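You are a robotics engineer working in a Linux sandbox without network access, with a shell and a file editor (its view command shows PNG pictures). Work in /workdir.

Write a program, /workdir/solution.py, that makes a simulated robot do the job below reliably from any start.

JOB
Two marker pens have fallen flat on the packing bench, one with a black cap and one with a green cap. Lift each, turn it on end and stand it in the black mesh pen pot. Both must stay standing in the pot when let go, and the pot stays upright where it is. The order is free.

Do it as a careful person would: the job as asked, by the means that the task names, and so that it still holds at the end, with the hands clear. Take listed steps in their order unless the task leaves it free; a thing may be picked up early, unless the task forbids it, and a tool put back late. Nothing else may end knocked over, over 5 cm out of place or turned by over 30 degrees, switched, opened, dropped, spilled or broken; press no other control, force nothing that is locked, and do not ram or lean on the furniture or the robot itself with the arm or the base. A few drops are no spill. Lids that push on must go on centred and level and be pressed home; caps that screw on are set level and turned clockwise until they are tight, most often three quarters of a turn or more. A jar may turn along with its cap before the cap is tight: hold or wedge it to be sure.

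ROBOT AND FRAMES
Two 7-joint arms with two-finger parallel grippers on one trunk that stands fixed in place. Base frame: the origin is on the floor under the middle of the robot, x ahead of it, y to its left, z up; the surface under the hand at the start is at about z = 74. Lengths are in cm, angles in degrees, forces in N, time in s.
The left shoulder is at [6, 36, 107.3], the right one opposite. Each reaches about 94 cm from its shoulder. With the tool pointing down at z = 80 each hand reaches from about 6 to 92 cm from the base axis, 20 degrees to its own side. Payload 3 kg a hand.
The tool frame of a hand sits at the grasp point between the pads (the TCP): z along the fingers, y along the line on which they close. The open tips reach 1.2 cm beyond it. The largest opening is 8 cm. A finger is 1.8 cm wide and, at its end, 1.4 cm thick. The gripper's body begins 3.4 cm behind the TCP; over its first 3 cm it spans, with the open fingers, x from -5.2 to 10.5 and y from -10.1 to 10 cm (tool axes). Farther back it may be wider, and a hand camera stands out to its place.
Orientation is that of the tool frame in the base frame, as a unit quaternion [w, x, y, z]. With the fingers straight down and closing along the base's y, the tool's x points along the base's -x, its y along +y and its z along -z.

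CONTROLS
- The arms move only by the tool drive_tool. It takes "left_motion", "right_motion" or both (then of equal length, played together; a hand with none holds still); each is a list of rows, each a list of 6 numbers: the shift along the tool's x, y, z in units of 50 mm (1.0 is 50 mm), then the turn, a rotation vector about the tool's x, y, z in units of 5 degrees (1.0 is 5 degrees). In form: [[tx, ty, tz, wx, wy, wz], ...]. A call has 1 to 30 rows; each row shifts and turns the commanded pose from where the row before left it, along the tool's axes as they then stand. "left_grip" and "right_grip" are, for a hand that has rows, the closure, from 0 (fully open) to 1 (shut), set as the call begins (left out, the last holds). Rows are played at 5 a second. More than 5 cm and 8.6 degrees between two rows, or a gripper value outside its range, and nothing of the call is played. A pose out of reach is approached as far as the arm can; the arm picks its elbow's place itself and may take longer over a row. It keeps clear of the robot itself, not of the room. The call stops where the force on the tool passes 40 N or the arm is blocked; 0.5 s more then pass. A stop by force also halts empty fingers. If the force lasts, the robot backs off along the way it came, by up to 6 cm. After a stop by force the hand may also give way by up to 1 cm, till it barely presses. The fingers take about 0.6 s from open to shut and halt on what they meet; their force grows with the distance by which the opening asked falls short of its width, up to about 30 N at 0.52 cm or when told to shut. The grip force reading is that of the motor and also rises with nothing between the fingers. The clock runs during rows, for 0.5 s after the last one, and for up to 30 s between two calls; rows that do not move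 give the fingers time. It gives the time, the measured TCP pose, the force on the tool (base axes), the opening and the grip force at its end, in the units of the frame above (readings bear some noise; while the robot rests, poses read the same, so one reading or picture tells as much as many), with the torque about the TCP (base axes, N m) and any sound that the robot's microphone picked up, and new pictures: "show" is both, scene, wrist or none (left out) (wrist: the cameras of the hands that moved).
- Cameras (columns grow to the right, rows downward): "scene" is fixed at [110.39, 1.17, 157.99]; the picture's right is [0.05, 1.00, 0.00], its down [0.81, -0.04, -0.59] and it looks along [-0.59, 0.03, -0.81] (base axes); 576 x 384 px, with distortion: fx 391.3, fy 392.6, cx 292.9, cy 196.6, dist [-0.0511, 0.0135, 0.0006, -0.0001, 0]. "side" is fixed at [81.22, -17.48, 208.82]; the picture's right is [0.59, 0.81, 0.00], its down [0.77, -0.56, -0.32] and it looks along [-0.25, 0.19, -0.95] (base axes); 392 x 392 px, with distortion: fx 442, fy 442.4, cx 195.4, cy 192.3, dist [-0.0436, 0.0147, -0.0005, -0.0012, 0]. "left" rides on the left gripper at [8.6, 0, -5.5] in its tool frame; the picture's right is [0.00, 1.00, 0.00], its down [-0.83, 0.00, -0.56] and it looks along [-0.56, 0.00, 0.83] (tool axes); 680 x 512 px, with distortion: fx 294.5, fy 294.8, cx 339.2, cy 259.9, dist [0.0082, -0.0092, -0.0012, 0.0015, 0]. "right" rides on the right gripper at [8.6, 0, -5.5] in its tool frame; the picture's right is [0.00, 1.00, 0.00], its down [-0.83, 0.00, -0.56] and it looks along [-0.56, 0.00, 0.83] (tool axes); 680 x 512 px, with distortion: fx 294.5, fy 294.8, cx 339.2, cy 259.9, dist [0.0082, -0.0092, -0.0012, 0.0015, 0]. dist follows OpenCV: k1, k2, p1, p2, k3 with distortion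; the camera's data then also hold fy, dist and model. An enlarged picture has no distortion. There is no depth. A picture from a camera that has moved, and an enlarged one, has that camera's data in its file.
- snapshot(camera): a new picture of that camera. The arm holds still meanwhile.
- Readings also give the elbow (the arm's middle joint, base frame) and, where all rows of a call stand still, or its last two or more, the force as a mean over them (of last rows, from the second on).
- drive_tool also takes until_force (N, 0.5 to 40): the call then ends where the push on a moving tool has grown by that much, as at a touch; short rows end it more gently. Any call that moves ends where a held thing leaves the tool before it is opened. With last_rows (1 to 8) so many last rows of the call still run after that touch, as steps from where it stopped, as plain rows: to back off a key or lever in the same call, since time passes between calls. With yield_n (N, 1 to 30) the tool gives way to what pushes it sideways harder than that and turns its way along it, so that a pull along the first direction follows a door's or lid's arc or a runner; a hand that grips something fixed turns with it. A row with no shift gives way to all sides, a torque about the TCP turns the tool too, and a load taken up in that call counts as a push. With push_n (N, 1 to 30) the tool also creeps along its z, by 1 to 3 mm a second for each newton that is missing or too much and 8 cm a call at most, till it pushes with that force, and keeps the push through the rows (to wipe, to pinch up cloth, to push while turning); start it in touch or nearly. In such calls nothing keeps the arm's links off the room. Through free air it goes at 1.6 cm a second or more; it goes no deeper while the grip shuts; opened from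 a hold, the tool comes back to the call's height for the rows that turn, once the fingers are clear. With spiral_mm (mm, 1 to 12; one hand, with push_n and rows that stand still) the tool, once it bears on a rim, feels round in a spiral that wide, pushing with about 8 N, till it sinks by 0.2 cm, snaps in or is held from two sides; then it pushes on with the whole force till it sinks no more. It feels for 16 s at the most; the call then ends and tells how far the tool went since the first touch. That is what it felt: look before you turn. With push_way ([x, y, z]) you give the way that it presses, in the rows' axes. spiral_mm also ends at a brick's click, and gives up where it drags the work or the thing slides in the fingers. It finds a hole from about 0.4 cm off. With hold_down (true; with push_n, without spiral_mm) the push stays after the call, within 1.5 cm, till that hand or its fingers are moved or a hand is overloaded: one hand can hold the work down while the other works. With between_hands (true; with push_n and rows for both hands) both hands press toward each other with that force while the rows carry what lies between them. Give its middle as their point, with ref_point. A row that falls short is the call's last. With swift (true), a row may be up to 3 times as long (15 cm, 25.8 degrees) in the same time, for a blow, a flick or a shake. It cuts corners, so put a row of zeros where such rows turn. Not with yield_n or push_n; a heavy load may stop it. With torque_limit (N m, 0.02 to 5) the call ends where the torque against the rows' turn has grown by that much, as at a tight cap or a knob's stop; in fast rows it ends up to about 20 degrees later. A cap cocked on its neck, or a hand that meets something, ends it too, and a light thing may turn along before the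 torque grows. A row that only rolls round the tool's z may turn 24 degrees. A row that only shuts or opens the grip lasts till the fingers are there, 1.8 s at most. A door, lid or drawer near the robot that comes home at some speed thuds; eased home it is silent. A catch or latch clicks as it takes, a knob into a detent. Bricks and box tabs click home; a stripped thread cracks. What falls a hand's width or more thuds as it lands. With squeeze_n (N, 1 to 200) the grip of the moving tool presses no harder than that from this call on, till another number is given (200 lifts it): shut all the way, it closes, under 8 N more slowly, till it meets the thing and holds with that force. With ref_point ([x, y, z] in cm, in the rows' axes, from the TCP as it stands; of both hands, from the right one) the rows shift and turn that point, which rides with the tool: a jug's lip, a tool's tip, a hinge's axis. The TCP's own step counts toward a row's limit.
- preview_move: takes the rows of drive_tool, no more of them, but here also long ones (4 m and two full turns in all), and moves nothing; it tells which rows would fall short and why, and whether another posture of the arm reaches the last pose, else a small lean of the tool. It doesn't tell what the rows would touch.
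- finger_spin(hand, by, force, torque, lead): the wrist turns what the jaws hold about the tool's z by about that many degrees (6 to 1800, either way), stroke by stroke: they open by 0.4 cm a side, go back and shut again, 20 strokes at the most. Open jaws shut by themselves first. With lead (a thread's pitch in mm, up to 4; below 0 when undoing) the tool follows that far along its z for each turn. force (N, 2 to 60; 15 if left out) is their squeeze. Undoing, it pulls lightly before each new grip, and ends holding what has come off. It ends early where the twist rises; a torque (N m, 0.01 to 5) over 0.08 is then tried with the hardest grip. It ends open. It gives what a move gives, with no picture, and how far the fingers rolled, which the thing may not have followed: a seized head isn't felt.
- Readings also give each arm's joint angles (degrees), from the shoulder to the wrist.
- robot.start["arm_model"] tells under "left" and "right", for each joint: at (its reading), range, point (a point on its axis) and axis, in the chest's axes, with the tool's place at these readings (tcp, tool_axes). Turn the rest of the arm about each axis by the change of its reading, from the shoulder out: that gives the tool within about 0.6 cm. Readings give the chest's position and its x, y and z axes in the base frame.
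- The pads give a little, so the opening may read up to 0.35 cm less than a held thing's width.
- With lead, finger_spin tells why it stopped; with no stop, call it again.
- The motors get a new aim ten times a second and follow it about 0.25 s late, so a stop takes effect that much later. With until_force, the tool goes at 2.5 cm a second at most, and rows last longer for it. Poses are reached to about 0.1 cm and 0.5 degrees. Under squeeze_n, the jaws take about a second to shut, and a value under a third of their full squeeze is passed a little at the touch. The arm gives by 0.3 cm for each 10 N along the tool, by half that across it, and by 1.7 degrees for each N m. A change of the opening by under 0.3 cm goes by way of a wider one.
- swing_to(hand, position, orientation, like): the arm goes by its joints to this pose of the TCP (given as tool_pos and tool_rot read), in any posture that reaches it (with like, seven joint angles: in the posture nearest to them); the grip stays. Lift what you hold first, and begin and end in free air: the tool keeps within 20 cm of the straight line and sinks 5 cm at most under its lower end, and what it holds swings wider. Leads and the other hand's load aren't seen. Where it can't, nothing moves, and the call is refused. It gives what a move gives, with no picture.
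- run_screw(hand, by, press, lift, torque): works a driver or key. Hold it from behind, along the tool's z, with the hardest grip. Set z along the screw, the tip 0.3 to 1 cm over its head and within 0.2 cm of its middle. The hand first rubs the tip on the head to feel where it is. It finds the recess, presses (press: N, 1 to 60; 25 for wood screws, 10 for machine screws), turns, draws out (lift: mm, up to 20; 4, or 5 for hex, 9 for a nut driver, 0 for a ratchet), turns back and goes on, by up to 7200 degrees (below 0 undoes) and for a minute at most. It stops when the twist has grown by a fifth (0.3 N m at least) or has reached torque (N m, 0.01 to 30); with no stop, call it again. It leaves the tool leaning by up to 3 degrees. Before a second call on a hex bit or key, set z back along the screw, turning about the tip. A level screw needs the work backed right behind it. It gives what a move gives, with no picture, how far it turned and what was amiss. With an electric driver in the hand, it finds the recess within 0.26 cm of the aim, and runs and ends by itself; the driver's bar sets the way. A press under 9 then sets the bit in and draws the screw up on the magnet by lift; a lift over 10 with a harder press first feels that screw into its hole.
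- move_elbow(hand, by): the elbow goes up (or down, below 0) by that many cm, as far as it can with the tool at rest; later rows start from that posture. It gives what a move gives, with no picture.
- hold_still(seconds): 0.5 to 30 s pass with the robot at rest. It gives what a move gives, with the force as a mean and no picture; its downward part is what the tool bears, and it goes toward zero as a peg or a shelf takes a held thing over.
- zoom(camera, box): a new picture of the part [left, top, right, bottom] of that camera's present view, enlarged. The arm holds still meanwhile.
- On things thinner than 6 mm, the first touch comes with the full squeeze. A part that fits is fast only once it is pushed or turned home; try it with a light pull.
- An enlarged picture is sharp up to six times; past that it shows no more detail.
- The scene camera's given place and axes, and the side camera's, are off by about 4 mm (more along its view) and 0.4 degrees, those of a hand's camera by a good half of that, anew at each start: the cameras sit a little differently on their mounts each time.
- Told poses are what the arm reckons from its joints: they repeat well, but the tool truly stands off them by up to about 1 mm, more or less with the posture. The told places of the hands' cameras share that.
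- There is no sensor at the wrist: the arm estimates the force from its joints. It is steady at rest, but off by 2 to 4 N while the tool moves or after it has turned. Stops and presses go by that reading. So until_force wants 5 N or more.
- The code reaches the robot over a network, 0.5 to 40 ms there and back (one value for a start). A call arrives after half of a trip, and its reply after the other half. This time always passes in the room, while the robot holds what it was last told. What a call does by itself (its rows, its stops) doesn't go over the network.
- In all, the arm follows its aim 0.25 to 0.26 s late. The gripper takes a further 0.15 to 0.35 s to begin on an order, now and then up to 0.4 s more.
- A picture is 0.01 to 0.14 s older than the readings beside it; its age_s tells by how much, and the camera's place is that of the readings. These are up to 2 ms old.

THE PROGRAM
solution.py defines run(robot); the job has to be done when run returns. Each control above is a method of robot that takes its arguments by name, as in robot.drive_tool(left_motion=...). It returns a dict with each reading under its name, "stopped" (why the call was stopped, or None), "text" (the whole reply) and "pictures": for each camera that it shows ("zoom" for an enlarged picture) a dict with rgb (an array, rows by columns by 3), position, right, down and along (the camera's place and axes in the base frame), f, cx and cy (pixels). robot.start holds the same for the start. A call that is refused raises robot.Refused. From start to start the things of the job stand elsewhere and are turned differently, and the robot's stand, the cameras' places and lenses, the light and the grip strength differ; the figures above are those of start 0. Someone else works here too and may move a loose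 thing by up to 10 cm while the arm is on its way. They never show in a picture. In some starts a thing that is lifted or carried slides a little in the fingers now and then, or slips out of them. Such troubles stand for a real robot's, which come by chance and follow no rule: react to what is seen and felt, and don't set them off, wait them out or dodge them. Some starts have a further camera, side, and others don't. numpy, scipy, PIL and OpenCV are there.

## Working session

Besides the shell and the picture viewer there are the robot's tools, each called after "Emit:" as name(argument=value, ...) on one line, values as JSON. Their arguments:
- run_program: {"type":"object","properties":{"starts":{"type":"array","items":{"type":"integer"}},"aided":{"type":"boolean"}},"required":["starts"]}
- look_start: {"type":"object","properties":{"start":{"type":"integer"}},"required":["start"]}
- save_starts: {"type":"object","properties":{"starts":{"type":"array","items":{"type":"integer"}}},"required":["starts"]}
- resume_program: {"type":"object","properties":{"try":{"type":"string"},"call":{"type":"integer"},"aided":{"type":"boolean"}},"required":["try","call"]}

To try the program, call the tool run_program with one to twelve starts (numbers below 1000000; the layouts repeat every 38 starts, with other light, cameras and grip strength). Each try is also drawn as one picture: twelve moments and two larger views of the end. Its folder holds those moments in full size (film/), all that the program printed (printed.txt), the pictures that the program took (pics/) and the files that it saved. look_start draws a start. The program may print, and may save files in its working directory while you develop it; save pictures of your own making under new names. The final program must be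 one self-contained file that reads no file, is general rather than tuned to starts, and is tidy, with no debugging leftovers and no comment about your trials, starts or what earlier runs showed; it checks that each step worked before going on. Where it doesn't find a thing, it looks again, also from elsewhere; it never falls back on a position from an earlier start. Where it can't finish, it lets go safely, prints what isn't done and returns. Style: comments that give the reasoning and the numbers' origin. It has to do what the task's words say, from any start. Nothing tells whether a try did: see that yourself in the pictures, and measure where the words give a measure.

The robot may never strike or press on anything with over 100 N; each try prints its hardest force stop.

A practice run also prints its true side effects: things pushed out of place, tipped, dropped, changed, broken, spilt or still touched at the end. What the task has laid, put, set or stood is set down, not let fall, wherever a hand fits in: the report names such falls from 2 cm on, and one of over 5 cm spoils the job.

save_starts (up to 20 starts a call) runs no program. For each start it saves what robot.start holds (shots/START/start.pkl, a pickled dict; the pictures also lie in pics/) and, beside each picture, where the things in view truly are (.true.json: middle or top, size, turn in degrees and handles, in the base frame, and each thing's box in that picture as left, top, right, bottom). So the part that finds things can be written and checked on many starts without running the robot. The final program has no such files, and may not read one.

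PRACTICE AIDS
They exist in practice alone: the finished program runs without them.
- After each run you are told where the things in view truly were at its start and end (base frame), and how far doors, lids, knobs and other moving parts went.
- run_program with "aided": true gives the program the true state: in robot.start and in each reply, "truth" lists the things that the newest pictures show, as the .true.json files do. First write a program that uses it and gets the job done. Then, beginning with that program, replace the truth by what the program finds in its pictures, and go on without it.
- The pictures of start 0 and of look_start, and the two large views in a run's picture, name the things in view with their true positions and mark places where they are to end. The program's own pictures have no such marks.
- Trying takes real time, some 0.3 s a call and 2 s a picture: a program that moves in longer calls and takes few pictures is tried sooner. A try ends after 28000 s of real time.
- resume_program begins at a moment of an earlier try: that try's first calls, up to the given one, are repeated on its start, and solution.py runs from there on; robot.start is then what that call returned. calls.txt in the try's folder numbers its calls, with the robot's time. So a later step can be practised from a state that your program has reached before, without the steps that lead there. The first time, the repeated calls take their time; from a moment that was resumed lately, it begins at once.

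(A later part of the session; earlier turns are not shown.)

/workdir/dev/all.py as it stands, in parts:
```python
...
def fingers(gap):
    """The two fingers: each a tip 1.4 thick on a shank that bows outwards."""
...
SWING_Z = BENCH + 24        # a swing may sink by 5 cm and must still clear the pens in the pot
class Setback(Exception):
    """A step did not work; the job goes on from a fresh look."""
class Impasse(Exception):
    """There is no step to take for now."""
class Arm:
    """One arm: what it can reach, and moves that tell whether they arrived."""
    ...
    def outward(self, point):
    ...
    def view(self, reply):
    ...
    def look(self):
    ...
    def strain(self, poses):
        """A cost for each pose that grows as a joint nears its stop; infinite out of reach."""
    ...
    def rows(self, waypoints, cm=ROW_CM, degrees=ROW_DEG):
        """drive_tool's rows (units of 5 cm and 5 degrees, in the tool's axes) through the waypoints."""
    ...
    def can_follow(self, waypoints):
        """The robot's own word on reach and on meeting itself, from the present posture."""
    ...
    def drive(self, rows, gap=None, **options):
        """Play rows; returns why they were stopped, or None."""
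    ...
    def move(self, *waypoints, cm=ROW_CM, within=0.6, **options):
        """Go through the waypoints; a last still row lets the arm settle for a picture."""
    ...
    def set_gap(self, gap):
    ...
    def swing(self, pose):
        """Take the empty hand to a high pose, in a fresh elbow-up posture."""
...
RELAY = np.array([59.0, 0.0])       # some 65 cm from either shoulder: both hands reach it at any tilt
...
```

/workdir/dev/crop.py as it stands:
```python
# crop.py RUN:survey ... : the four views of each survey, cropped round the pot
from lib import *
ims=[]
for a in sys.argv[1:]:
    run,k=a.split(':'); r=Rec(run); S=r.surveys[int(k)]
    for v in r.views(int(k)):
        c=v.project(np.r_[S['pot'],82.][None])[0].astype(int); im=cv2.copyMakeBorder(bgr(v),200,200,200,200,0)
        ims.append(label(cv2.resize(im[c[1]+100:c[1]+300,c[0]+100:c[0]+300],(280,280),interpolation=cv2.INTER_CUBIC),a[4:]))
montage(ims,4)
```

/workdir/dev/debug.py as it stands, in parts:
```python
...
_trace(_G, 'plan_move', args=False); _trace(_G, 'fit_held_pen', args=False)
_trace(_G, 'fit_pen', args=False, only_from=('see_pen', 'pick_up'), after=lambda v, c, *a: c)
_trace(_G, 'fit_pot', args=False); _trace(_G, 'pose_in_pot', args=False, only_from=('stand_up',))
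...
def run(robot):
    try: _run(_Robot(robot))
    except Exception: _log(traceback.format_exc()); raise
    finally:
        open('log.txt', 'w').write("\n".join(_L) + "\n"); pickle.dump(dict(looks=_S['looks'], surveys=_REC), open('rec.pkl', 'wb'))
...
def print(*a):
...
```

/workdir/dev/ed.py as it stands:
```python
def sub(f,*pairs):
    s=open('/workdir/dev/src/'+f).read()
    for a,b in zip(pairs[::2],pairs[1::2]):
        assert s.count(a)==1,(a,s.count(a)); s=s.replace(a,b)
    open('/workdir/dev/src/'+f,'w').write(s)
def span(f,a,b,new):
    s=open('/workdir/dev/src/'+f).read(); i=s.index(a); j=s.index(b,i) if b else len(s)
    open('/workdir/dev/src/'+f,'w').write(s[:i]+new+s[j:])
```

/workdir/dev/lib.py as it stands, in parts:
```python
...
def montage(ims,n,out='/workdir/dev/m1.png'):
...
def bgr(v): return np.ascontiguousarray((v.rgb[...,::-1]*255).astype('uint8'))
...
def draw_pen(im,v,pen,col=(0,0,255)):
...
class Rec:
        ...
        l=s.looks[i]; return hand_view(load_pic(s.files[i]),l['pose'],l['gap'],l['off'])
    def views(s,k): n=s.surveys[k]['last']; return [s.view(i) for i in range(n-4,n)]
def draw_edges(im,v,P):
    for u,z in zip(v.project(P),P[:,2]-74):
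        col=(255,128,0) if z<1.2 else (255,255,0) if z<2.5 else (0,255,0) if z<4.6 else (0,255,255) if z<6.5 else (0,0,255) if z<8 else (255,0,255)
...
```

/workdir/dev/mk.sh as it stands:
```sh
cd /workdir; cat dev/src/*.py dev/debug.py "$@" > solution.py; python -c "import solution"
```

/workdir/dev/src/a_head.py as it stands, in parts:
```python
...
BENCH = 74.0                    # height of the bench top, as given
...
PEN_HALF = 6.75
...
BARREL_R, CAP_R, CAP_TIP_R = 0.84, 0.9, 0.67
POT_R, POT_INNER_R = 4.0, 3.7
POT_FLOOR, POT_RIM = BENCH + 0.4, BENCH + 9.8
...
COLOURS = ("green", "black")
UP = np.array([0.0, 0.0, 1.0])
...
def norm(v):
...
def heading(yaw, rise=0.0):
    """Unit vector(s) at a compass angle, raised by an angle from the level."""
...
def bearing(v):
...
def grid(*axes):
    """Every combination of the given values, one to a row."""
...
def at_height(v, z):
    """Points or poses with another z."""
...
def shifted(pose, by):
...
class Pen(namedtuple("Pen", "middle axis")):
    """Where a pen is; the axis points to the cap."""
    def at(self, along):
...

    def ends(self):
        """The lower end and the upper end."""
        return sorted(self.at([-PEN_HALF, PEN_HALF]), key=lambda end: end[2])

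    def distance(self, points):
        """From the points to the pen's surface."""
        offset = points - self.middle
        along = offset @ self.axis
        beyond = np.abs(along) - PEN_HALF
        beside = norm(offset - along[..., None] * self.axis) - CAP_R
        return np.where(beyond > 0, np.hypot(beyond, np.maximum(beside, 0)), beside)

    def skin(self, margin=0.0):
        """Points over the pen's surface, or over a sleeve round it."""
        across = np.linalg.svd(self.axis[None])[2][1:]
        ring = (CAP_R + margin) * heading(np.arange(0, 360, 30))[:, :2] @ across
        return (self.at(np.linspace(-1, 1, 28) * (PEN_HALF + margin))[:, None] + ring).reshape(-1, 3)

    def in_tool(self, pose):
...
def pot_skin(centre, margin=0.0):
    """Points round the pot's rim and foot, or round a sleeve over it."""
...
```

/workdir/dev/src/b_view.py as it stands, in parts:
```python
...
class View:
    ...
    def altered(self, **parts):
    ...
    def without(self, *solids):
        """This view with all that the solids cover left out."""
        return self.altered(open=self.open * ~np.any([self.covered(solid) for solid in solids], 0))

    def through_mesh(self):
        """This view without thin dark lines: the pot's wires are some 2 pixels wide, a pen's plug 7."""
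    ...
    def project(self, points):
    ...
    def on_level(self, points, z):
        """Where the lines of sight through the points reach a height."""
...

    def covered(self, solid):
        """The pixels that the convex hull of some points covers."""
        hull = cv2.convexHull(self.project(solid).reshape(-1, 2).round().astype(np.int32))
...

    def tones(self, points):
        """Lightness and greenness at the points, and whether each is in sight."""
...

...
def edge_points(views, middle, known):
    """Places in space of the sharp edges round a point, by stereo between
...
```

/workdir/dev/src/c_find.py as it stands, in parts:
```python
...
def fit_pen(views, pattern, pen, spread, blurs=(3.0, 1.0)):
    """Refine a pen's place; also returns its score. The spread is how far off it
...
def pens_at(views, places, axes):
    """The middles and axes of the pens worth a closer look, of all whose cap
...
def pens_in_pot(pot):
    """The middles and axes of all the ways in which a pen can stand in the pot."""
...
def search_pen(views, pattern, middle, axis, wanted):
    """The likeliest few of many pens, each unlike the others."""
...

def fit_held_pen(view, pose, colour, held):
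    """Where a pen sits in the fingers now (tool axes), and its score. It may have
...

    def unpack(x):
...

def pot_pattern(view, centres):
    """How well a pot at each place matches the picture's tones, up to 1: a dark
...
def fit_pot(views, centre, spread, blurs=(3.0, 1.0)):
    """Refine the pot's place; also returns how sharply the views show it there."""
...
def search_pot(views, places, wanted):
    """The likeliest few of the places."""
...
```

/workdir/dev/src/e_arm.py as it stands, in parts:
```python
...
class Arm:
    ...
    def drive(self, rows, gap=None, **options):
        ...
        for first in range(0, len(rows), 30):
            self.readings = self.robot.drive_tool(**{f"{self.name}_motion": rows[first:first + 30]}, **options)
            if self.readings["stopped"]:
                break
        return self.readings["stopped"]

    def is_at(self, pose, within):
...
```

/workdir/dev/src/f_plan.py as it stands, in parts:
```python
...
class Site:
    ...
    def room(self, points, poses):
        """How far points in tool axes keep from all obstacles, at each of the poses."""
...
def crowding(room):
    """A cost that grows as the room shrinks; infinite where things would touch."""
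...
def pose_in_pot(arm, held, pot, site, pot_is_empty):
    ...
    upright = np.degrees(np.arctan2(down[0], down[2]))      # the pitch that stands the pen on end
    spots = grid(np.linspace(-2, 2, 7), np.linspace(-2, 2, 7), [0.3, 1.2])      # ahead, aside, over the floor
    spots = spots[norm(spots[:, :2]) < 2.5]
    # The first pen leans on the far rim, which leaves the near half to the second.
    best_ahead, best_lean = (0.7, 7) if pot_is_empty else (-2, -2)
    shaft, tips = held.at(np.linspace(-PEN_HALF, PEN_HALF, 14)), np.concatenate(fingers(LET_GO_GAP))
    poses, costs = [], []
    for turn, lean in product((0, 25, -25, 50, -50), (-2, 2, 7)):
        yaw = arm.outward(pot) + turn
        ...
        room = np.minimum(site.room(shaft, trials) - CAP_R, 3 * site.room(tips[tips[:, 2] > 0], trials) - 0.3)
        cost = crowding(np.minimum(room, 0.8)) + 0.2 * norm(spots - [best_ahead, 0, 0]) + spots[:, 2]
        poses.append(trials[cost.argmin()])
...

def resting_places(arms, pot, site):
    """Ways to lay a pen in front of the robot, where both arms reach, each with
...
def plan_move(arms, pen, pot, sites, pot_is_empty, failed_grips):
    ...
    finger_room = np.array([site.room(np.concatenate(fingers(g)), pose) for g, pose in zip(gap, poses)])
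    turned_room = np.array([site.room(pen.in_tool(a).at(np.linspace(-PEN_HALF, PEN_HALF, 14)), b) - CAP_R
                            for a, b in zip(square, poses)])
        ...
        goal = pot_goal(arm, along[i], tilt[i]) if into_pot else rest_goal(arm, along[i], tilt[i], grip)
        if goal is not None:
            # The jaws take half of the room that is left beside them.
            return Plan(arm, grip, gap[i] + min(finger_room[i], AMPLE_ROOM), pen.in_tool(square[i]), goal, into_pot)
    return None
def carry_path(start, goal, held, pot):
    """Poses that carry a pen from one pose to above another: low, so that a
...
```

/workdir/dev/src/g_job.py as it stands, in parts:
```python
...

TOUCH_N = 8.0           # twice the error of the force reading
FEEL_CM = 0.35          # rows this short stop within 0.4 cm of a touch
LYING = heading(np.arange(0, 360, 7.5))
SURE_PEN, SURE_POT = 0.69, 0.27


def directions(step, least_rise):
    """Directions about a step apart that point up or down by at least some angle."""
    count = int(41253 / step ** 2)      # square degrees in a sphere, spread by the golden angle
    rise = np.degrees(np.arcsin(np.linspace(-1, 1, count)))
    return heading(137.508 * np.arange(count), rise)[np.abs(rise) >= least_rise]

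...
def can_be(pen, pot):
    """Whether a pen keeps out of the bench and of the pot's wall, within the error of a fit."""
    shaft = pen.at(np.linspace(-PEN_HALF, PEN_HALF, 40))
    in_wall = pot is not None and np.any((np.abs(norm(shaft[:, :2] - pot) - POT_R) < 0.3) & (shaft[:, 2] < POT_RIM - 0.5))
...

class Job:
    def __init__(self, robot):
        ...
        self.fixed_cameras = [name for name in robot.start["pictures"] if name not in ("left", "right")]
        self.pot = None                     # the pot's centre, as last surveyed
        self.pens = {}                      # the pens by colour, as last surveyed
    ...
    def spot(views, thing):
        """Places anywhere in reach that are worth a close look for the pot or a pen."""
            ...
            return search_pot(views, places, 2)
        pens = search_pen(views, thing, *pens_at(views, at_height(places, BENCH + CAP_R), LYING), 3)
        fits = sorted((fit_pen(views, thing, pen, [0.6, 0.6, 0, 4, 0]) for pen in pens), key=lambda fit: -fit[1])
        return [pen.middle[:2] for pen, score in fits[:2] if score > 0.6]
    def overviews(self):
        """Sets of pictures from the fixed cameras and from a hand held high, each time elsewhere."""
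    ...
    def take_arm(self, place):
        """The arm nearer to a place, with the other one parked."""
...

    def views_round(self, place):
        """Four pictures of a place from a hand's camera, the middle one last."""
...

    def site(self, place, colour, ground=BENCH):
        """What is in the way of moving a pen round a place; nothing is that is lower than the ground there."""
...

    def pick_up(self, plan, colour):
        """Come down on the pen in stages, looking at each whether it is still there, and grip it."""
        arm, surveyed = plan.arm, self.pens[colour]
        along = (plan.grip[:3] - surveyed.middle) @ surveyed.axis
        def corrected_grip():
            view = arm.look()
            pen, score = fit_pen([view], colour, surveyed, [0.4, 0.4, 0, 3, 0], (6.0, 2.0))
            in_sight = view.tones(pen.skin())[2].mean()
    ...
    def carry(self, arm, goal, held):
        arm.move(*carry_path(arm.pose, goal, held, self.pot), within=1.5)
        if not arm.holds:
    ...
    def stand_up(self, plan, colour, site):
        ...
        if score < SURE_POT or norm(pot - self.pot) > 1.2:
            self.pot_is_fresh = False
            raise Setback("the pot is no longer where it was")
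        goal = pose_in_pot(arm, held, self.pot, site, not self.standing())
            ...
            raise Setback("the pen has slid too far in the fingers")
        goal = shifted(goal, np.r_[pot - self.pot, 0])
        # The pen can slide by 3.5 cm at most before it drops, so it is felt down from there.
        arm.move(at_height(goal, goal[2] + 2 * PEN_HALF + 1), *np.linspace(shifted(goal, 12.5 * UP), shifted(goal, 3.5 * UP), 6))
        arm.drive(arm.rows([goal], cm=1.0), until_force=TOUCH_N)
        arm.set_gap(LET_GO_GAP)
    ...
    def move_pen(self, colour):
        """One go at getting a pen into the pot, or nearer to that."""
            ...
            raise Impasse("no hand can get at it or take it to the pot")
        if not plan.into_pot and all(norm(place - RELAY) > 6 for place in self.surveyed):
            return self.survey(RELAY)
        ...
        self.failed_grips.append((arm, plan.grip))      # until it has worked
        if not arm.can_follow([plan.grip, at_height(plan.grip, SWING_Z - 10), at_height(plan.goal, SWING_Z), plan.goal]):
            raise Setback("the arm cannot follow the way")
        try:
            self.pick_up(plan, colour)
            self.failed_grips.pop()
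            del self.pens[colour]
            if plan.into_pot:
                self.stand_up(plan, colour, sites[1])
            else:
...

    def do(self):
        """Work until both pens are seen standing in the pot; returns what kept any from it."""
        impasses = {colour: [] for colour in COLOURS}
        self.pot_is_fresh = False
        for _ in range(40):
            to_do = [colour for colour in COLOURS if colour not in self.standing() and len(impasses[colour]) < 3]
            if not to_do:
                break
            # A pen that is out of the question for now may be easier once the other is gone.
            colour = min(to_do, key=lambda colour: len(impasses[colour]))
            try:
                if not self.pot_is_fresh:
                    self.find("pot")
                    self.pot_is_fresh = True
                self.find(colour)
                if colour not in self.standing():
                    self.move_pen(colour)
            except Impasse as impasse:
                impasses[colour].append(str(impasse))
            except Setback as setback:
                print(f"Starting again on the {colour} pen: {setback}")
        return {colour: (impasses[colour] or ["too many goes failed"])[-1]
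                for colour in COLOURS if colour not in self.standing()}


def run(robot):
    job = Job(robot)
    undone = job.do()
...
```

```bash
cd /workdir && for s in 16 18; do grep -B3 "preview" runs/008_start$s/log.txt | grep -v move_pen | cut -c1-520| sed 's/  */ /g'; done; grep "plan_move" runs/008_start4/log.txt | sed 's/  */ /g'; grep "survey ->" runs/008_start4/log.txt | sed 's/  */ /g' | cut -d'|' -f3
```

```text
 230.1 plan_move -> Plan(right [ 73. 15.93 75.69 194.91 -42. 0. ] gap4.3 pot=True [74.1 22.76 85.77 40.36 46. 0. ]) [0.5s] 
 237.2 . swing l 0 [39.96, 48.0, 104.0] q [-19, -32, -1, 154, 0, 57, -19] gap 7.96 0.0 F [-0.9, -2.0, 4.1] 
 240.8 . swing r 0 [73.0, 15.96, 97.97] q [48, 47, -13, 76, -24, 21, -134] gap 0.0 23.3 F [-0.3, -2.0, -0.3] 
 240.8 . preview right hand would fall short: row 3, 4, 5, 6 (row 3: the arm is stretched; short by 0.7 cm and 10.0 degrees; another posture of the arm reaches the last pose)
 72.8 plan_move -> Plan(left [ 60.44 -27.65 75.69 -189.19 -42. 0. ] gap4.3 pot=True [ 72.97 -13.88 85.77 -36.67 46. 0. ]) [0.6s] 
 77.1 . swing r 0 [39.99, -47.98, 103.99] q [-19, -32, 0, 154, 0, 57, -19] gap 8.0 0.0 F [1.2, 0.5, -0.5] 
 81.1 . swing l 0 [60.52, -27.61, 98.05] q [65, 48, -18, 73, -29, 34, -112] gap 2.98 0.0 F [1.7, 1.2, -1.4] 
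 81.1 . preview left hand would fall short: row 3, 4, 5 (row 3: the arm is stretched; short by 0.7 cm and 5.0 degrees; another posture of the arm reaches the last pose)
--
 117.5 plan_move -> Plan(left [ 57.41 -28.62 75.69 -189.25 -42. 0. ] gap4.3 pot=True [ 73. -13.89 86.67 -36.66 46. 0. ]) [0.6s] 
 122.2 . swing r 0 [39.97, -48.05, 103.98] q [-19, -32, -1, 154, 0, 57, -19] gap 8.0 0.1 F [1.4, 1.8, 3.1] 
 126.1 . swing l 0 [57.46, -28.53, 97.99] q [66, 46, -17, 76, -34, 34, -108] gap 2.98 0.1 F [1.4, -1.5, 0.3] 
 126.1 . preview left hand would fall short: row 4, 5 (row 4: the arm is stretched; short by 5.7 cm and 43.0 degrees; another posture of the arm reaches the last pose)
 25.5 plan_move -> Plan(left [ 74.69 8.06 75.4 -196.65 0. 0. ] gap4.3 pot=False [ 59. 12. 75.4 -210. 0. 0. ]) [1.0s] 
 44.3 plan_move -> Plan(left [ 74.65 8.05 75.4 -196.47 0. 0. ] gap4.3 pot=False [ 59. 12. 75.4 -210. 0. 0. ]) [0.9s] 
 82.1 plan_move -> Plan(left [ 62.7 9.73 75.69 -30.62 -42. 0. ] gap4.3 pot=True [ 69.57 -19.23 85.76 -40.99 41. 0. ]) [0.4s] 
 129.6 plan_move -> Plan(right [ 52.45 -31.89 75.69 -116.35 -42. 0. ] gap4.3 pot=True [ 67.09 -18.08 85.76 -9.19 41. 0. ]) [0.6s] 
 mar[74.7, 8.3, 74.9]y164t0 mar[54.2, -28.0, 74.9]y-116t0 pen[68.6, -18.4, 78.9]y-164t0
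 mar[74.7, 8.3, 74.9]y164t0 mar[54.2, -28.0, 74.9]y-116t0 pen[68.6, -18.4, 78.9]y-164t0
 mar[74.7, 8.3, 74.9]y164t0 mar[54.2, -28.0, 74.9]y-116t0 pen[68.6, -18.4, 78.9]y-164t0
 mar[74.7, 8.3, 74.9]y164t0 mar[54.2, -28.0, 74.9]y-116t0 pen[68.6, -18.4, 78.9]y-164t0
 mar[59.0, 12.1, 74.9]y150t0 mar[54.2, -28.0, 74.9]y-116t0 pen[68.6, -18.4, 78.9]y-164t0
 mar[70.2, -19.9, 81.1]y139t78 mar[54.2, -28.0, 74.9]y-116t0 pen[68.6, -18.4, 78.9]y-164t0
 mar[70.2, -19.9, 81.1]y139t78 mar[54.2, -28.0, 74.9]y-116t0 pen[68.6, -18.4, 78.9]y-164t0
 mar[70.2, -19.9, 81.1]y139t78 mar[66.5, -18.2, 81.1]y-4t90 pen[68.6, -18.4, 78.9]y-164t0
```

```bash
cd /workdir/dev && python - <<'E'
from ed import *
span('g_job.py','TOUCH_N = 8.0','class Job:','''TOUCH_N = 8.0           # twice the error of the force reading
FEEL_CM = 0.35          # rows this short stop within 0.4 cm of a touch
CENTRED = 8.0           # a survey maps the surroundings of what is this near its middle

# The hand's places in a survey as (turn round the place, ahead, aside). The near
# ones are for stereo; the wide ones part the pens in the pot from each other.
NEAR_VIEWS = [(0, -6, 0), (0, 2, -8), (0, 2, 8), (0, 0, 0)]
WIDE_VIEWS = [(60, -5, 0), (-60, -5, 0)]


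''')
sub('c_find.py','def fit_held_pen(','''def directions(step):
    """Directions all round, about a step apart."""
    count = int(41253 / step ** 2)      # square degrees in a sphere, spread by the golden angle
    return heading(137.508 * np.arange(count), np.degrees(np.arcsin(np.linspace(-1, 1, count))))


LEVEL = heading(np.arange(0, 360, 7.5))
SURE_LOOSE, SURE_STANDING = 0.75, 0.55      # midway between the scores of pens and of chance likenesses


def stands_in(pen, pot):
    """Whether a pen's foot is on the pot's floor and its top over the rim."""
    foot, top = pen.ends()
    return pot is not None and norm(foot[:2] - pot) < POT_INNER_R and foot[2] < POT_FLOOR + 2 and top[2] > POT_RIM


def can_be(pen, pot):
    """Whether a pen keeps out of the bench and of the pot's wall, within the error of a fit."""
    shaft = pen.at(np.linspace(-PEN_HALF, PEN_HALF, 40))
    in_wall = pot is not None and np.any((np.abs(norm(shaft[:, :2] - pot) - POT_R) < 0.3) & (shaft[:, 2] < POT_RIM - 0.5))
    return shaft[:, 2].min() > BENCH - 0.4 and not in_wall


def see_pen(views, colour, place, pot, anyhow):
    """The pen of a colour near a place, or None: flat on the bench or standing
    in the pot, or failing that, if asked, lying anyhow on anything."""
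    def sightings(views, pattern, pens, sure):
        pattern = partial(pattern, colour)
        fits = [fit_pen(views, pattern, pen, [0.3, 0.4, 0.4, 3, 3]) for pen in search_pen(views, pattern, *pens, 3)]
        return [(score - sure, pen) for pen, score in fits if score > sure and can_be(pen, pot)]

    def loose(heights, axes):
        ticks = np.arange(-16, 16, 0.6)
        return sightings(views, pen_pattern, pens_at(views, grid(ticks, ticks, heights) + np.r_[place, BENCH], axes), SURE_LOOSE)

    found = loose([CAP_R], LEVEL)
    if pot is not None and norm(pot - place) < CENTRED:
        in_pot = sightings([view.through_mesh() for view in views], standing_pattern, pens_in_pot(pot), SURE_STANDING)
        found += [(margin, pen) for margin, pen in in_pot if stands_in(pen, pot)]
    if anyhow and not found:
        found = loose(np.arange(1, 11.2, 0.7), directions(9))
    if not found:
        return None
    pen = max(found, key=lambda sighting: sighting[0])[1]
    if pen.ends()[1][2] > BENCH + CAP_R + 0.8:
        return pen
    # It lies flat, and the bench's height is known better than the pictures tell it.
    return Pen(views[-1].on_level(pen.middle[None], BENCH + CAP_R)[0], heading(bearing(pen.axis)))


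def fit_held_pen(''')
sub('g_job.py','CENTRED = 8.0           # a survey maps the surroundings of what is this near its middle\n','')
sub('c_find.py','LEVEL = heading','CENTRED = 8.0                               # pictures of a place show well what is this near to it\nLEVEL = heading')
sub('g_job.py','''        pens = search_pen(views, thing, *pens_at(views, at_height(places, BENCH + CAP_R), LYING), 3)
        fits = sorted((fit_pen(views, thing, pen,''','''        pattern = partial(pen_pattern, thing)
        pens = search_pen(views, pattern, *pens_at(views, at_height(places, BENCH + CAP_R), LEVEL), 3)
        fits = sorted((fit_pen(views, pattern, pen,''',
"# the pot's centre, as last surveyed","# the pot's centre, while it is known",
'fit_pen([view], colour, surveyed,','fit_pen([view], partial(pen_pattern, colour), surveyed,',
'''            self.pot_is_fresh = False
            raise Setback("the pot''','''            self.forget_pot()
            raise Setback("the pot''')
span('g_job.py','    def views_round(','    def site(','''    def views_round(self, place, stations):
        """Pictures of a place from a hand's camera."""
        arm = self.take_arm(place)
        back = arm.span(place) - np.clip(arm.span(place) - 4, 38, 70)   # short of the place, within easy reach
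        # Each new visit looks from a somewhat different side.
        visits = sum(norm(place - earlier) < CENTRED for earlier in self.surveyed)
        views = []
        for turn, ahead, aside in stations:
            yaw = arm.outward(place) + turn + (0, 15, -15)[visits % 3]
            position = np.r_[place, BENCH + 27] + (ahead - back) * heading(yaw) + aside * heading(yaw + 90)
            # The place is to show 24 degrees off the tool's axis, well clear of the fingers.
            pose = np.r_[position, yaw, np.degrees(np.arctan2(back + 8.6, 33)) - 24, 0]
            if not views:
                arm.swing(pose)
                arm.set_gap(Arm.MAX_GAP)
            else:
                arm.drive(arm.rows([pose]) + 2 * Arm.STILL)
            views.append(arm.look())
        return views

    def standing(self):
        return [colour for colour, pen in self.pens.items() if stands_in(pen, self.pot)]

    def forget_pot(self):
        for colour in self.standing():
            del self.pens[colour]
        self.pot = None

    def survey(self, place, wanted=None):
        """Look closely round a place, and bring what is known of it up to date."""
        at_pot = wanted == "pot" or self.pot is not None and norm(self.pot - place) < CENTRED
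        views = self.views_round(place, at_pot * WIDE_VIEWS + NEAR_VIEWS)
        if at_pot:
            self.forget_pot()
        ticks = np.arange(-14, 14, 0.5)
        for rough in search_pot(views, grid(ticks, ticks) + place, 1):
            centre, score = fit_pot(views, rough, 0.5)
            if score > SURE_POT:
                self.leads["pot"] = [centre]
                if at_pot and norm(centre - place) < CENTRED:
                    self.pot = centre
                elif self.pot is not None and norm(centre - self.pot) > 1.2:
                    self.forget_pot()
        rest = views
        for colour in COLOURS:
            if colour not in self.standing():
                pen = see_pen(rest, colour, place, self.pot, anyhow=colour == wanted)
                if pen:
                    self.pens[colour] = pen
                    self.leads[colour] = [pen.middle[:2]]
                elif colour == wanted or colour in self.pens and norm(self.pens[colour].middle[:2] - place) < CENTRED:
                    self.pens.pop(colour, None)
            if colour in self.pens:
                # The green pen's barrel next to a shadow could pass for the black pen.
                rest = [view.without(self.pens[colour].skin()) for view in rest]
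        known = [pen.skin(0.7) for pen in self.pens.values()] + ([] if self.pot is None else [pot_skin(self.pot, 1.2)])
        edges = edge_points(views[-len(NEAR_VIEWS):], place, known)
        # Soft shadows come out up to 2 cm high.
        self.edges = np.r_[self.edges[norm(self.edges[:, :2] - place) > 14], edges[edges[:, 2] > BENCH + 2.1]]
        self.surveyed.append(place)

    def find(self, thing):
        """Survey the pot or a pen: where it was last seen, else at the pot, else wherever other pictures suggest."""
        looked_at = []
        for place in chain(self.leads[thing], self.leads["pot"],
                           (place for views in self.overviews() for place in self.spot(views, thing))):
            if sum(norm(place - earlier) < 4 for earlier in looked_at) > 1:
                continue
            looked_at.append(place)
            for _ in range(3):
                self.leads[thing] = []
                self.survey(place, thing)
                if not self.leads[thing]:
                    break
                if norm(self.leads[thing][0] - place) < CENTRED:
                    return
                place = self.leads[thing][0]
        raise Impasse(f"the {thing if thing == 'pot' else 'pen'} is nowhere to be seen")

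''')
sub('g_job.py','''        self.pot_is_fresh = False
        for _ in range(40):''','''        for _ in range(40):''','''                if not self.pot_is_fresh:
                    self.find("pot")
                    self.pot_is_fresh = True
                self.find(colour)
                if colour not in self.standing():
''','''                if self.pot is None:
                    self.find("pot")
                    continue
                self.find(colour)
                if self.pot is not None and colour not in self.standing():
''',
'''        goal = shifted(goal, np.r_[pot - self.pot, 0])
        # The pen can slide by 3.5 cm at most before it drops, so it is felt down from there.
        arm.move(at_height(goal, goal[2] + 2 * PEN_HALF + 1), *np.linspace(shifted(goal, 12.5 * UP), shifted(goal, 3.5 * UP), 6))
''','''        entry, goal = shifted(np.array([pose_in_mouth(goal, held, site), goal]), np.r_[pot - self.pot, 0])
        # In from over the other pen's top. A pen can slide by 3.5 cm before it drops, so it is felt down from there.
        arm.move(*np.linspace(at_height(entry, goal[2] + 2 * PEN_HALF + 1), entry, 4), *np.linspace(entry, goal, 5)[1:3])
''',
'''        if not arm.can_follow([plan.grip, at_height(plan.grip, SWING_Z - 10), at_height(plan.goal, SWING_Z), plan.goal]):
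''','''        if not arm.can_follow([plan.grip, *carry_path(plan.grip, plan.goal, plan.held, self.pot)[::3], plan.goal]):
''',
'arm.move(*carry_path(arm.pose, goal, held, self.pot), within=1.5)','arm.move(*carry_path(arm.pose, goal, held, self.leads["pot"][0]), within=1.5)')
sub('c_find.py','def pot_pattern(','SURE_POT = 0.27         # the pot\'s outline scores 0.35 to 0.55, other things up to 0.2\n\n\ndef pot_pattern(')
sub('b_view.py','''        return self.altered(open=self.open * ~np.any([self.covered(solid) for solid in solids], 0))
''','''        mask = self.open.copy()
        for solid in solids:
            if np.all((solid - self.position) @ self.axes[2] > 0):
                cv2.fillConvexPoly(mask, cv2.convexHull(self.project(solid).round().astype(np.int32)), 0)
        return self.altered(open=mask)
''','all that the solids cover left out."""','all left out that the convex hulls of some sets of points cover."""')
span('b_view.py','    def covered(','    def tones(','')
sub('a_head.py','''    def ends(self):''','''    def shaft(self):
        """Points half a centimetre apart down the pen's middle line."""
        return self.at(np.linspace(-PEN_HALF, PEN_HALF, 28))

    def ends(self):''')
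span('a_head.py','    def distance(self, points):','    def skin(','')
sub('c_find.py','pen.at(np.linspace(-PEN_HALF, PEN_HALF, 40))','pen.shaft()')
sub('f_plan.py','held.at(np.linspace(-PEN_HALF, PEN_HALF, 14))','held.shaft()','pen.in_tool(a).at(np.linspace(-PEN_HALF, PEN_HALF, 14))','pen.in_tool(a).shaft()',
'''    # The first pen leans on the far rim, which leaves the near half to the second.
    best_ahead, best_lean = (0.7, 7) if pot_is_empty else (-2, -2)
''','''    # Let go at over 7 degrees, a pen tips. The first is to tip onto the far rim, which leaves the near half to the second.
    best_ahead, best_lean = (0.5, 10) if pot_is_empty else (-2, 4)
''','np.linspace(-2, 2, 7), np.linspace(-2, 2, 7)','np.linspace(-2.4, 2.4, 13), np.linspace(-2.4, 2.4, 13)','(-2, 2, 7)):','(-2, 4, 10)):',
'crowding(np.minimum(room, 0.8))','crowding(np.minimum(room, 0.7))',
'def resting_places(','''def pose_in_mouth(goal, held, site):
    """The pose on the way down to a goal in the pot at which the pen's foot passes the rim with the most room."""
    shifts = grid(np.linspace(-1.2, 1.2, 7), np.linspace(-1.2, 1.2, 7), [0], [0], [0], [0])
    poses = shifted(goal, (POT_RIM - POT_FLOOR - 1.5) * UP) + shifts
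    return poses[np.argmax(site.room(held.shaft(), poses) - 0.2 * norm(shifts))]


def resting_places(''',
'[:40]:','[:120]:','''        if goal is not None:
            # The jaws''','''        held = pen.in_tool(square[i])
        if goal is not None and np.isfinite(arm.strain(np.array(carry_path(grip, goal, held, pot)))).all():
            # The jaws''','AMPLE_ROOM), pen.in_tool(square[i]), goal','AMPLE_ROOM), held, goal')
E
sed -i "s/only_from=('see_pen', 'pick_up'), after=lambda v, c, \*a: c)/only_from=('sightings', 'corrected_grip'), after=lambda v, c, *a: c.args[0] + ' ' + c.func.__name__[:5])/" debug.py; python --version; sh mk.sh; sed -n '/def recover/,/def move_pen/p' src/g_job.py | head -3
```

```text
Python 3.13.15
    def recover(self, plan):
        """After a setback: put the pen back if it is still held."""
        arm = plan.arm
```

```bash
cd /workdir/dev && python - <<'E'
from ed import *
span('g_job.py','    def do(self):','def run(robot):','''    def do(self):
        """Work until both pens are seen standing in the pot; returns what kept any from it."""
        impasses = {colour: [] for colour in COLOURS}
        for _ in range(80):
            to_do = [colour for colour in COLOURS if colour not in self.standing() and len(impasses[colour]) < 3]
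            if not to_do:
                break
            # A pen that is out of the question for now may be easier once the other is gone.
            # Else a lost pen comes first, lest it stand in the pot unseen when the other goes in.
            colour = min(to_do, key=lambda colour: (len(impasses[colour]), colour in self.pens))
            try:
                if self.pot is None:
                    self.find("pot")
                elif colour not in self.pens or not self.visits(self.pens[colour].middle[:2]):
                    self.find(colour)
                else:
                    self.move_pen(colour)
            except Impasse as impasse:
                impasses[colour].append(str(impasse))
                self.pens.pop(colour, None)
            except Setback as setback:
                print(f"Starting again on the {colour} pen: {setback}")
        return {colour: (impasses[colour] or ["too many goes failed"])[-1]
                for colour in COLOURS if colour not in self.standing()}


''')
sub('g_job.py','''        # Each new visit looks from a somewhat different side.
        visits = sum(norm(place - earlier) < CENTRED for earlier in self.surveyed)
''','''        side = (0, 15, -15)[self.visits(place) % 3]                     # each visit from somewhat elsewhere
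''','turn + (0, 15, -15)[visits % 3]','turn + side',
'''    def views_round(''','''    def visits(self, place):
        """How often a place has been surveyed."""
        return sum(norm(place - earlier) < CENTRED for earlier in self.surveyed)

    def views_round(''',
'all(norm(place - RELAY) > 6 for place in self.surveyed)','not self.visits(RELAY)',
'''        try:
            self.pick_up(plan, colour)
            self.failed_grips.pop()
            del self.pens[colour]
''','''        del self.pens[colour]
        try:
            self.pick_up(plan, colour, pen)
            self.failed_grips.pop()
''','def pick_up(self, plan, colour):','def pick_up(self, plan, colour, surveyed):','arm, surveyed = plan.arm, self.pens[colour]','arm = plan.arm')
sub('e_arm.py','''            self.readings = self.robot.drive_tool(**{f"{self.name}_motion": rows[first:first + 30]}, **options)
''','''            try:
                self.readings = self.robot.drive_tool(**{f"{self.name}_motion": rows[first:first + 30]}, **options)
            except self.robot.Refused as refusal:
                return str(refusal)
''')
E
sh mk.sh
```

```text
(no output)
```

Emit:
run_program(starts=[39,47,8], aided=true)

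```text
start 39: the program crashed; ended at 19 s after 14 calls; force stops 0; side effects: none; picture: runs/009_start39/film.png
truly, at the start (base frame, cm): marker pen middle [84.5, 2.1, 74.9], turned 131.0 degrees; pot of pens top [91.7, -22.2, 74.4], turned 68.0 degrees; marker pen middle [49.6, -55.7, 74.9], turned -70.0 degrees; tare button middle [70.5, -62.0, 77.7], slid to -0.0 (shut 0.0, open 0.3); relay box middle [74.0, 54.1, 76.0], turned -82.0 degrees; sensor box middle [72.5, 67.1, 75.5], turned -96.0 degrees; small box lid middle [75.9, 35.7, 79.5], turned to -0.0 degrees (shut 0.0, open 125.0)
truly, at the end (base frame, cm): marker pen middle [84.5, 2.1, 74.9], turned 131.0 degrees; pot of pens top [91.7, -22.2, 74.4], turned 68.0 degrees; marker pen middle [49.6, -55.7, 74.9], turned -70.0 degrees; pen pot middle [91.7, -22.2, 78.9], turned 68.0 degrees; parcel scale middle [86.8, -54.5, 77.0], turned -90.0 degrees; tare button middle [70.5, -62.0, 77.7], slid to -0.0 (shut 0.0, open 0.3); relay box middle [74.0, 54.1, 76.0], turned -82.0 degrees
truly, parts that move: tare button slides from 0 (shut) to 3 (open) mm: -0 at the start, -0 to -0 on the way, -0 at the end; small box lid turns from 0 (shut) to 125 (open) degrees: -0 at the start, -0 to -0 on the way, -0 at the end
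Traceback (most recent call last):
  File "solution.py", line 1336, in run
    try: _run(_Robot(robot))
         ~~~~^^^^^^^^^^^^^^^
  File "solution.py", line 1265, in run
    undone = job.do()
  File "solution.py", line 1251, in do
    self.find(colour)
    ~~~~~~~~~^^^^^^^^
  File "solution.py", line 1296, in g
    try: r = f(*a, **k)
             ~^^^^^^^^^
  File "solution.py", line 1116, in find
    self.survey(place, thing)
    ~~~~~~~~~~~^^^^^^^^^^^^^^
  File "solution.py", line 1296, in g
    try: r = f(*a, **k)
             ~^^^^^^^^^
  File "solution.py", line 1076, in survey
    views = self.views_round(place, at_pot * WIDE_VIEWS + NEAR_VIEWS)
                                    ~~~~~~~^~~~~~~~~~~~
TypeError: can't multiply sequence by non-int of type 'numpy.bool'

start 47: the program crashed; ended at 19 s after 15 calls; force stops 0; side effects: none; picture: runs/009_start47/film.png
truly, at the start (base frame, cm): marker pen middle [46.6, 7.4, 74.9], turned 155.0 degrees; pot of pens top [85.6, 6.8, 74.4], turned -71.0 degrees; marker pen middle [52.6, -24.0, 74.9], turned 4.0 degrees; tare button middle [65.5, -32.0, 77.7], slid to -0.0 (shut 0.0, open 0.3); pen pot middle [85.6, 6.8, 78.9], turned -71.0 degrees; parcel scale middle [81.8, -24.5, 77.0], turned -90.0 degrees
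truly, at the end (base frame, cm): marker pen middle [46.6, 7.4, 74.9], turned 155.0 degrees; pot of pens top [85.6, 6.8, 74.4], turned -71.0 degrees; marker pen middle [52.6, -24.0, 74.9], turned 4.0 degrees; pen pot middle [85.6, 6.8, 78.9], turned -71.0 degrees; tare button middle [65.5, -32.0, 77.7], slid to -0.0 (shut 0.0, open 0.3)
truly, parts that move: tare button slides from 0 (shut) to 3 (open) mm: -0 at the start, -0 to -0 on the way, -0 at the end
Traceback (most recent call last):
  File "solution.py", line 1336, in run
    try: _run(_Robot(robot))
         ~~~~^^^^^^^^^^^^^^^
  File "solution.py", line 1265, in run
    undone = job.do()
  File "solution.py", line 1251, in do
    self.find(colour)
    ~~~~~~~~~^^^^^^^^
  File "solution.py", line 1296, in g
    try: r = f(*a, **k)
             ~^^^^^^^^^
  File "solution.py", line 1116, in find
    self.survey(place, thing)
    ~~~~~~~~~~~^^^^^^^^^^^^^^
  File "solution.py", line 1296, in g
    try: r = f(*a, **k)
             ~^^^^^^^^^
  File "solution.py", line 1076, in survey
    views = self.views_round(place, at_pot * WIDE_VIEWS + NEAR_VIEWS)
                                    ~~~~~~~^~~~~~~~~~~~
TypeError: can't multiply sequence by non-int of type 'numpy.bool'

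start 8: the program crashed; ended at 18 s after 14 calls; force stops 0; side effects: none; picture: runs/009_start8/film.png
truly, at the start (base frame, cm): marker pen middle [61.6, 28.8, 74.9], turned -74.0 degrees; pot of pens top [69.3, -17.9, 74.4], turned -52.0 degrees; marker pen middle [56.7, -31.0, 74.9], turned -137.0 degrees; pen pot middle [69.3, -17.9, 78.9], turned -52.0 degrees; tare button middle [70.5, -62.0, 77.7], slid to -0.0 (shut 0.0, open 0.3)
truly, at the end (base frame, cm): marker pen middle [61.6, 28.8, 74.9], turned -74.0 degrees; pot of pens top [69.3, -17.9, 74.4], turned -52.0 degrees; marker pen middle [56.7, -31.0, 74.9], turned -137.0 degrees; pen pot middle [69.3, -17.9, 78.9], turned -52.0 degrees; small box lid middle [75.9, 52.6, 79.5], turned to -0.0 degrees (shut 0.0, open 125.0)
truly, parts that move: tare button slides from 0 (shut) to 3 (open) mm: -0 at the start, -0 to -0 on the way, -0 at the end; small box lid turns from 0 (shut) to 125 (open) degrees: -0 at the start, -0 to -0 on the way, -0 at the end
Traceback (most recent call last):
  File "solution.py", line 1336, in run
    try: _run(_Robot(robot))
         ~~~~^^^^^^^^^^^^^^^
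  File "solution.py", line 1265, in run
    undone = job.do()
  File "solution.py", line 1251, in do
    self.find(colour)
    ~~~~~~~~~^^^^^^^^
  File "solution.py", line 1296, in g
    try: r = f(*a, **k)
             ~^^^^^^^^^
  File "solution.py", line 1116, in find
    self.survey(place, thing)
    ~~~~~~~~~~~^^^^^^^^^^^^^^
  File "solution.py", line 1296, in g
    try: r = f(*a, **k)
             ~^^^^^^^^^
  File "solution.py", line 1076, in survey
    views = self.views_round(place, at_pot * WIDE_VIEWS + NEAR_VIEWS)
                                    ~~~~~~~^~~~~~~~~~~~
TypeError: can't multiply sequence by non-int of type 'numpy.bool'
```

```bash
cd /workdir/dev && python - <<'E'
from ed import *
sub('g_job.py','at_pot * WIDE_VIEWS + NEAR_VIEWS','WIDE_VIEWS + NEAR_VIEWS if at_pot else NEAR_VIEWS')
E
sed -i 's/    except Exception: _log(traceback.format_exc()); raise/    except Exception as e: _log(traceback.format_exc()); print("CRASH", repr(e))/' debug.py; sh mk.sh
```

```text
(no output)
```

Emit:
run_program(starts=[39,47,8], aided=true)

```text
start 39: the program ran to its end; ended at 293 s after 204 calls; force stops 0; side effects: none; picture: runs/010_start39/film.png
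truly, at the start (base frame, cm): marker pen middle [84.5, 2.1, 74.9], turned 131.0 degrees; pot of pens top [91.7, -22.2, 74.4], turned 68.0 degrees; marker pen middle [49.6, -55.7, 74.9], turned -70.0 degrees; tare button middle [70.5, -62.0, 77.7], slid to -0.0 (shut 0.0, open 0.3); relay box middle [74.0, 54.1, 76.0], turned -82.0 degrees; sensor box middle [72.5, 67.1, 75.5], turned -96.0 degrees; small box lid middle [75.9, 35.7, 79.5], turned to -0.0 degrees (shut 0.0, open 125.0)
truly, at the end (base frame, cm): marker pen middle [89.8, -22.8, 81.1], turned 22.0 degrees; pot of pens top [91.7, -22.2, 74.4], turned 68.0 degrees; marker pen middle [93.9, -21.8, 81.1], turned -171.0 degrees; tare button middle [70.5, -62.0, 77.7], slid to -0.0 (shut 0.0, open 0.3); relay box middle [74.0, 54.1, 76.0], turned -82.0 degrees
truly, parts that move: tare button slides from 0 (shut) to 3 (open) mm: -0 at the start, -0 to -0 on the way, -0 at the end; small box lid turns from 0 (shut) to 125 (open) degrees: -0 at the start, -0 to -0 on the way, -0 at the end
Both pens stand in the pot.

start 47: the program ran to its end; ended at 143 s after 95 calls; force stops 0; side effects: none; picture: runs/010_start47/film.png
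truly, at the start (base frame, cm): marker pen middle [46.6, 7.4, 74.9], turned 155.0 degrees; pot of pens top [85.6, 6.8, 74.4], turned -71.0 degrees; marker pen middle [52.6, -24.0, 74.9], turned 4.0 degrees; tare button middle [65.5, -32.0, 77.7], slid to -0.0 (shut 0.0, open 0.3); pen pot middle [85.6, 6.8, 78.9], turned -71.0 degrees; parcel scale middle [81.8, -24.5, 77.0], turned -90.0 degrees
truly, at the end (base frame, cm): marker pen middle [83.8, 8.3, 81.1], turned -25.0 degrees; pot of pens top [85.6, 6.8, 74.4], turned -71.0 degrees; marker pen middle [87.5, 6.2, 81.1], turned 163.0 degrees; tare button middle [65.5, -32.0, 77.7], slid to -0.0 (shut 0.0, open 0.3); small box lid middle [70.9, 66.0, 79.5], turned to -0.0 degrees (shut 0.0, open 125.0)
truly, parts that move: tare button slides from 0 (shut) to 3 (open) mm: -0 at the start, -0 to -0 on the way, -0 at the end; small box lid turns from 0 (shut) to 125 (open) degrees: -0 at the start, -0 to -0 on the way, -0 at the end
Both pens stand in the pot.

start 8: the program ran to its end; ended at 266 s after 192 calls; force stops 0; side effects: none; picture: runs/010_start8/film.png
truly, at the start (base frame, cm): marker pen middle [61.6, 28.8, 74.9], turned -74.0 degrees; pot of pens top [69.3, -17.9, 74.4], turned -52.0 degrees; marker pen middle [56.7, -31.0, 74.9], turned -137.0 degrees; pen pot middle [69.3, -17.9, 78.9], turned -52.0 degrees; tare button middle [70.5, -62.0, 77.7], slid to -0.0 (shut 0.0, open 0.3)
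truly, at the end (base frame, cm): marker pen middle [67.1, -17.4, 81.1], turned -36.0 degrees; pot of pens top [69.3, -17.9, 74.4], turned -52.0 degrees; marker pen middle [71.2, -18.5, 81.1], turned 160.0 degrees; tare button middle [70.5, -62.0, 77.7], slid to -0.0 (shut 0.0, open 0.3)
truly, parts that move: tare button slides from 0 (shut) to 3 (open) mm: -0 at the start, -0 to -0 on the way, -0 at the end; small box lid turns from 0 (shut) to 125 (open) degrees: -0 at the start, -0 to -0 on the way, -0 at the end
Both pens stand in the pot.
```

```bash
cd /workdir && python dev/brief.py '010*'; grep -h "stand$" runs/010*/log.txt | awk '{printf "%s %s %s, ", $1, $(NF-1), $(NF-3)}'
```

```text
010_start8 s s s R-relay(0,4.3) s R-relay(0,4.3) moved s R slip@carry s s R slip@carry s R slip@carry s R s L s OK
010_start39 s s s R moved s R slip@carry s s R s [REFUSED swing_to it found no way there; nothing moved] L-relay(16,4.3) s L-relay(16,4.3) slip@lay s s L-relay(16,4.3) s R s OK
010_start47 s s s L s [REFUSED swing_to it found no way there; nothing moved] L s OK
19.0 black 0.43), 19.0 black 0.45), 19.0 black 0.45), 148.9 green 0.79), 148.9 green 0.47), 148.9 green 0.53), 148.9 black 0.60), 148.9 black 0.50), 148.9 black 0.34), 284.8 green 0.74), 284.8 green 0.47), 284.8 green 0.49), 284.8 black 0.83), 284.8 black 0.68), 284.8 black 0.65), 19.1 black 0.36), 19.1 black 0.35), 19.1 black 0.29), 89.0 green 0.76), 89.0 green 0.46), 89.0 green 0.47), 89.0 black 0.34), 89.0 black 0.38), 89.0 black 0.37), 133.6 green 0.72), 133.6 green 0.50), 133.6 green 0.52), 133.6 black 0.64), 133.6 black 0.64), 133.6 black 0.52), 18.1 black 0.35), 18.1 black 0.35), 18.1 black 0.31), 207.2 green 0.86), 207.2 green 0.57), 207.2 green 0.52), 207.2 black 0.45), 207.2 black 0.32), 207.2 black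 0.37), 258.8 green 0.81), 258.8 green 0.50), 258.8 green 0.50), 258.8 black 0.93), 258.8 black 0.58), 258.8 black 0.93), 
```

```bash
cd /workdir/dev && python - <<'E'
import re
s=open('lib.py').read()
s=s.replace("def views(s,k): n=s.surveys[k]['last']; return [s.view(i) for i in range(n-4,n)]","""def views(s,k):
        n=s.surveys[k]['last']; p=s.surveys[k-1]['last'] if k else 0
        return [s.view(i) for i in range(max(n-6,p),n) if s.looks[i]['by']=='views_round']""")
open('lib.py','w').write(s)
s=open('crop.py').read()
s=s.replace("(280,280)","(230,230)").replace("montage(ims,4)","montage(ims,6)").replace("im=cv2.copyMakeBorder(bgr(v),200,200,200,200,0)","im=bgr(v); [draw_pen(im,v,Pen(*p)) for p in S['pens'].values()]; im=cv2.copyMakeBorder(im,200,200,200,200,0)")
open('crop.py','w').write(s)
E
grep -h "stand$\|survey ->" ../runs/010_start39/log.txt | awk '$1==148.9' | sed 's/  */ /g'; grep -h "stand$\|survey ->" ../runs/010_start47/log.txt | awk '$1==133.6' | sed 's/  */ /g'; grep -B2 -A2 REFUSED ../runs/010*/log.txt | cut -d- -f2- | sed 's/  */ /g' | cut -c1-200
```

```text
 148.9 fit_pen -> (Pen([ 93.65 -21.86 81.16] yaw-173 rise-75), 0.79) [0.4s] green stand
 148.9 fit_pen -> (Pen([ 94.63 -23.09 81.15] yaw63 rise73), 0.47) [0.3s] green stand
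 148.9 fit_pen -> (Pen([ 93.68 -21.85 81.23] yaw6 rise76), 0.53) [0.3s] green stand
 148.9 fit_pen -> (Pen([ 91.5 -21.22 77.83] yaw-125 rise-59), 0.60) [0.5s] black stand
 148.9 fit_pen -> (Pen([ 94.12 -21.03 77.48] yaw-71 rise-64), 0.50) [0.3s] black stand
 148.9 fit_pen -> (Pen([ 90.43 -20.44 80.62] yaw70 rise-73), 0.34) [0.3s] black stand
 148.9 survey -> None [6.7s] #6 pot [ 91.55 -22.21] blackPen([84.4 1.92 74.9 ] yaw131 rise0) greenPen([ 93.65 -21.86 81.16] yaw-173 rise-75) standing ['green'] || mar[84.5, 2.1, 74.9]y131t0 mar[93.9, -21.8, 81.1]y-171t82 pen[91.7, -22.2, 78.9]y68t0
 133.6 fit_pen -> (Pen([87.54 6.06 81.12] yaw164 rise-75), 0.72) [0.4s] green stand
 133.6 fit_pen -> (Pen([88.08 6.61 81.11] yaw-51 rise79), 0.50) [0.3s] green stand
 133.6 fit_pen -> (Pen([87.55 5.38 81.11] yaw13 rise76), 0.52) [0.3s] green stand
 133.6 fit_pen -> (Pen([83.69 8.17 81.13] yaw176 rise-88), 0.64) [0.4s] black stand
 133.6 fit_pen -> (Pen([83.69 8.17 81.13] yaw175 rise-88), 0.64) [0.3s] black stand
 133.6 fit_pen -> (Pen([83.66 6.23 81.34] yaw-96 rise-74), 0.52) [0.3s] black stand
 133.6 survey -> None [6.6s] #4 pot [85.52 6.85] greenPen([87.54 6.06 81.12] yaw164 rise-75) blackPen([83.69 8.17 81.13] yaw175 rise-88) standing ['green', 'black'] || mar[83.8, 8.3, 81.1]y-25t90 mar[87.5, 6.2, 81.1]y163t76 pen[85.6, 6.8, 78.9]y-71t0
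 133.1 > survey [ 91.56 -22.19] green
 134.2 . drive r 2 [89.98, -22.46, 98.02] q [15, 47, -8, 77, 13, 17, -8] gap 3.0 0.0 F [-0.7, 0.1, -1.9] 
../runs/010_start39/log.txt: 134.2 REFUSED swing_to it found no way there; nothing moved
 136.3 . drive r 10 [89.49, -36.65, 99.98] q [-7, 69, 10, 23, 10, 78, -65] gap 3.0 0.1 F [-1.6, -2.0, -1.5] 
 137.7 . drive r 1 [89.49, -36.68, 99.96] q [-7, 69, 10, 24, 10, 78, -65] gap 7.94 0.1 F [-2.8, -2.5, -1.8] 
-
 72.9 > survey [85.5 6.79] green
 73.8 . drive l 2 [84.0, 7.23, 98.02] q [35, 45, -17, 82, 28, 17, -17] gap 3.0 0.1 F [0.0, 0.0, -0.2] 
../runs/010_start47/log.txt: 73.8 REFUSED swing_to it found no way there; nothing moved
 76.4 . drive l 10 [75.9, -5.83, 100.36] q [44, 69, -40, 26, 21, 84, 69] gap 3.0 0.1 F [-1.6, -0.8, -2.1] 
 77.9 . drive l 1 [75.9, -5.82, 100.34] q [45, 69, -40, 26, 21, 84, 69] gap 7.99 0.0 F [-1.2, -0.5, -2.0] 
```

```bash
cd /workdir/dev && sed -i 's/\[draw_pen(im,v,Pen(\*p)) for p in S\[.pens.\].values()\]; //' crop.py && python crop.py 010_start39:6 010_start47:4 010_start8:10
```

```text
(no output)
```

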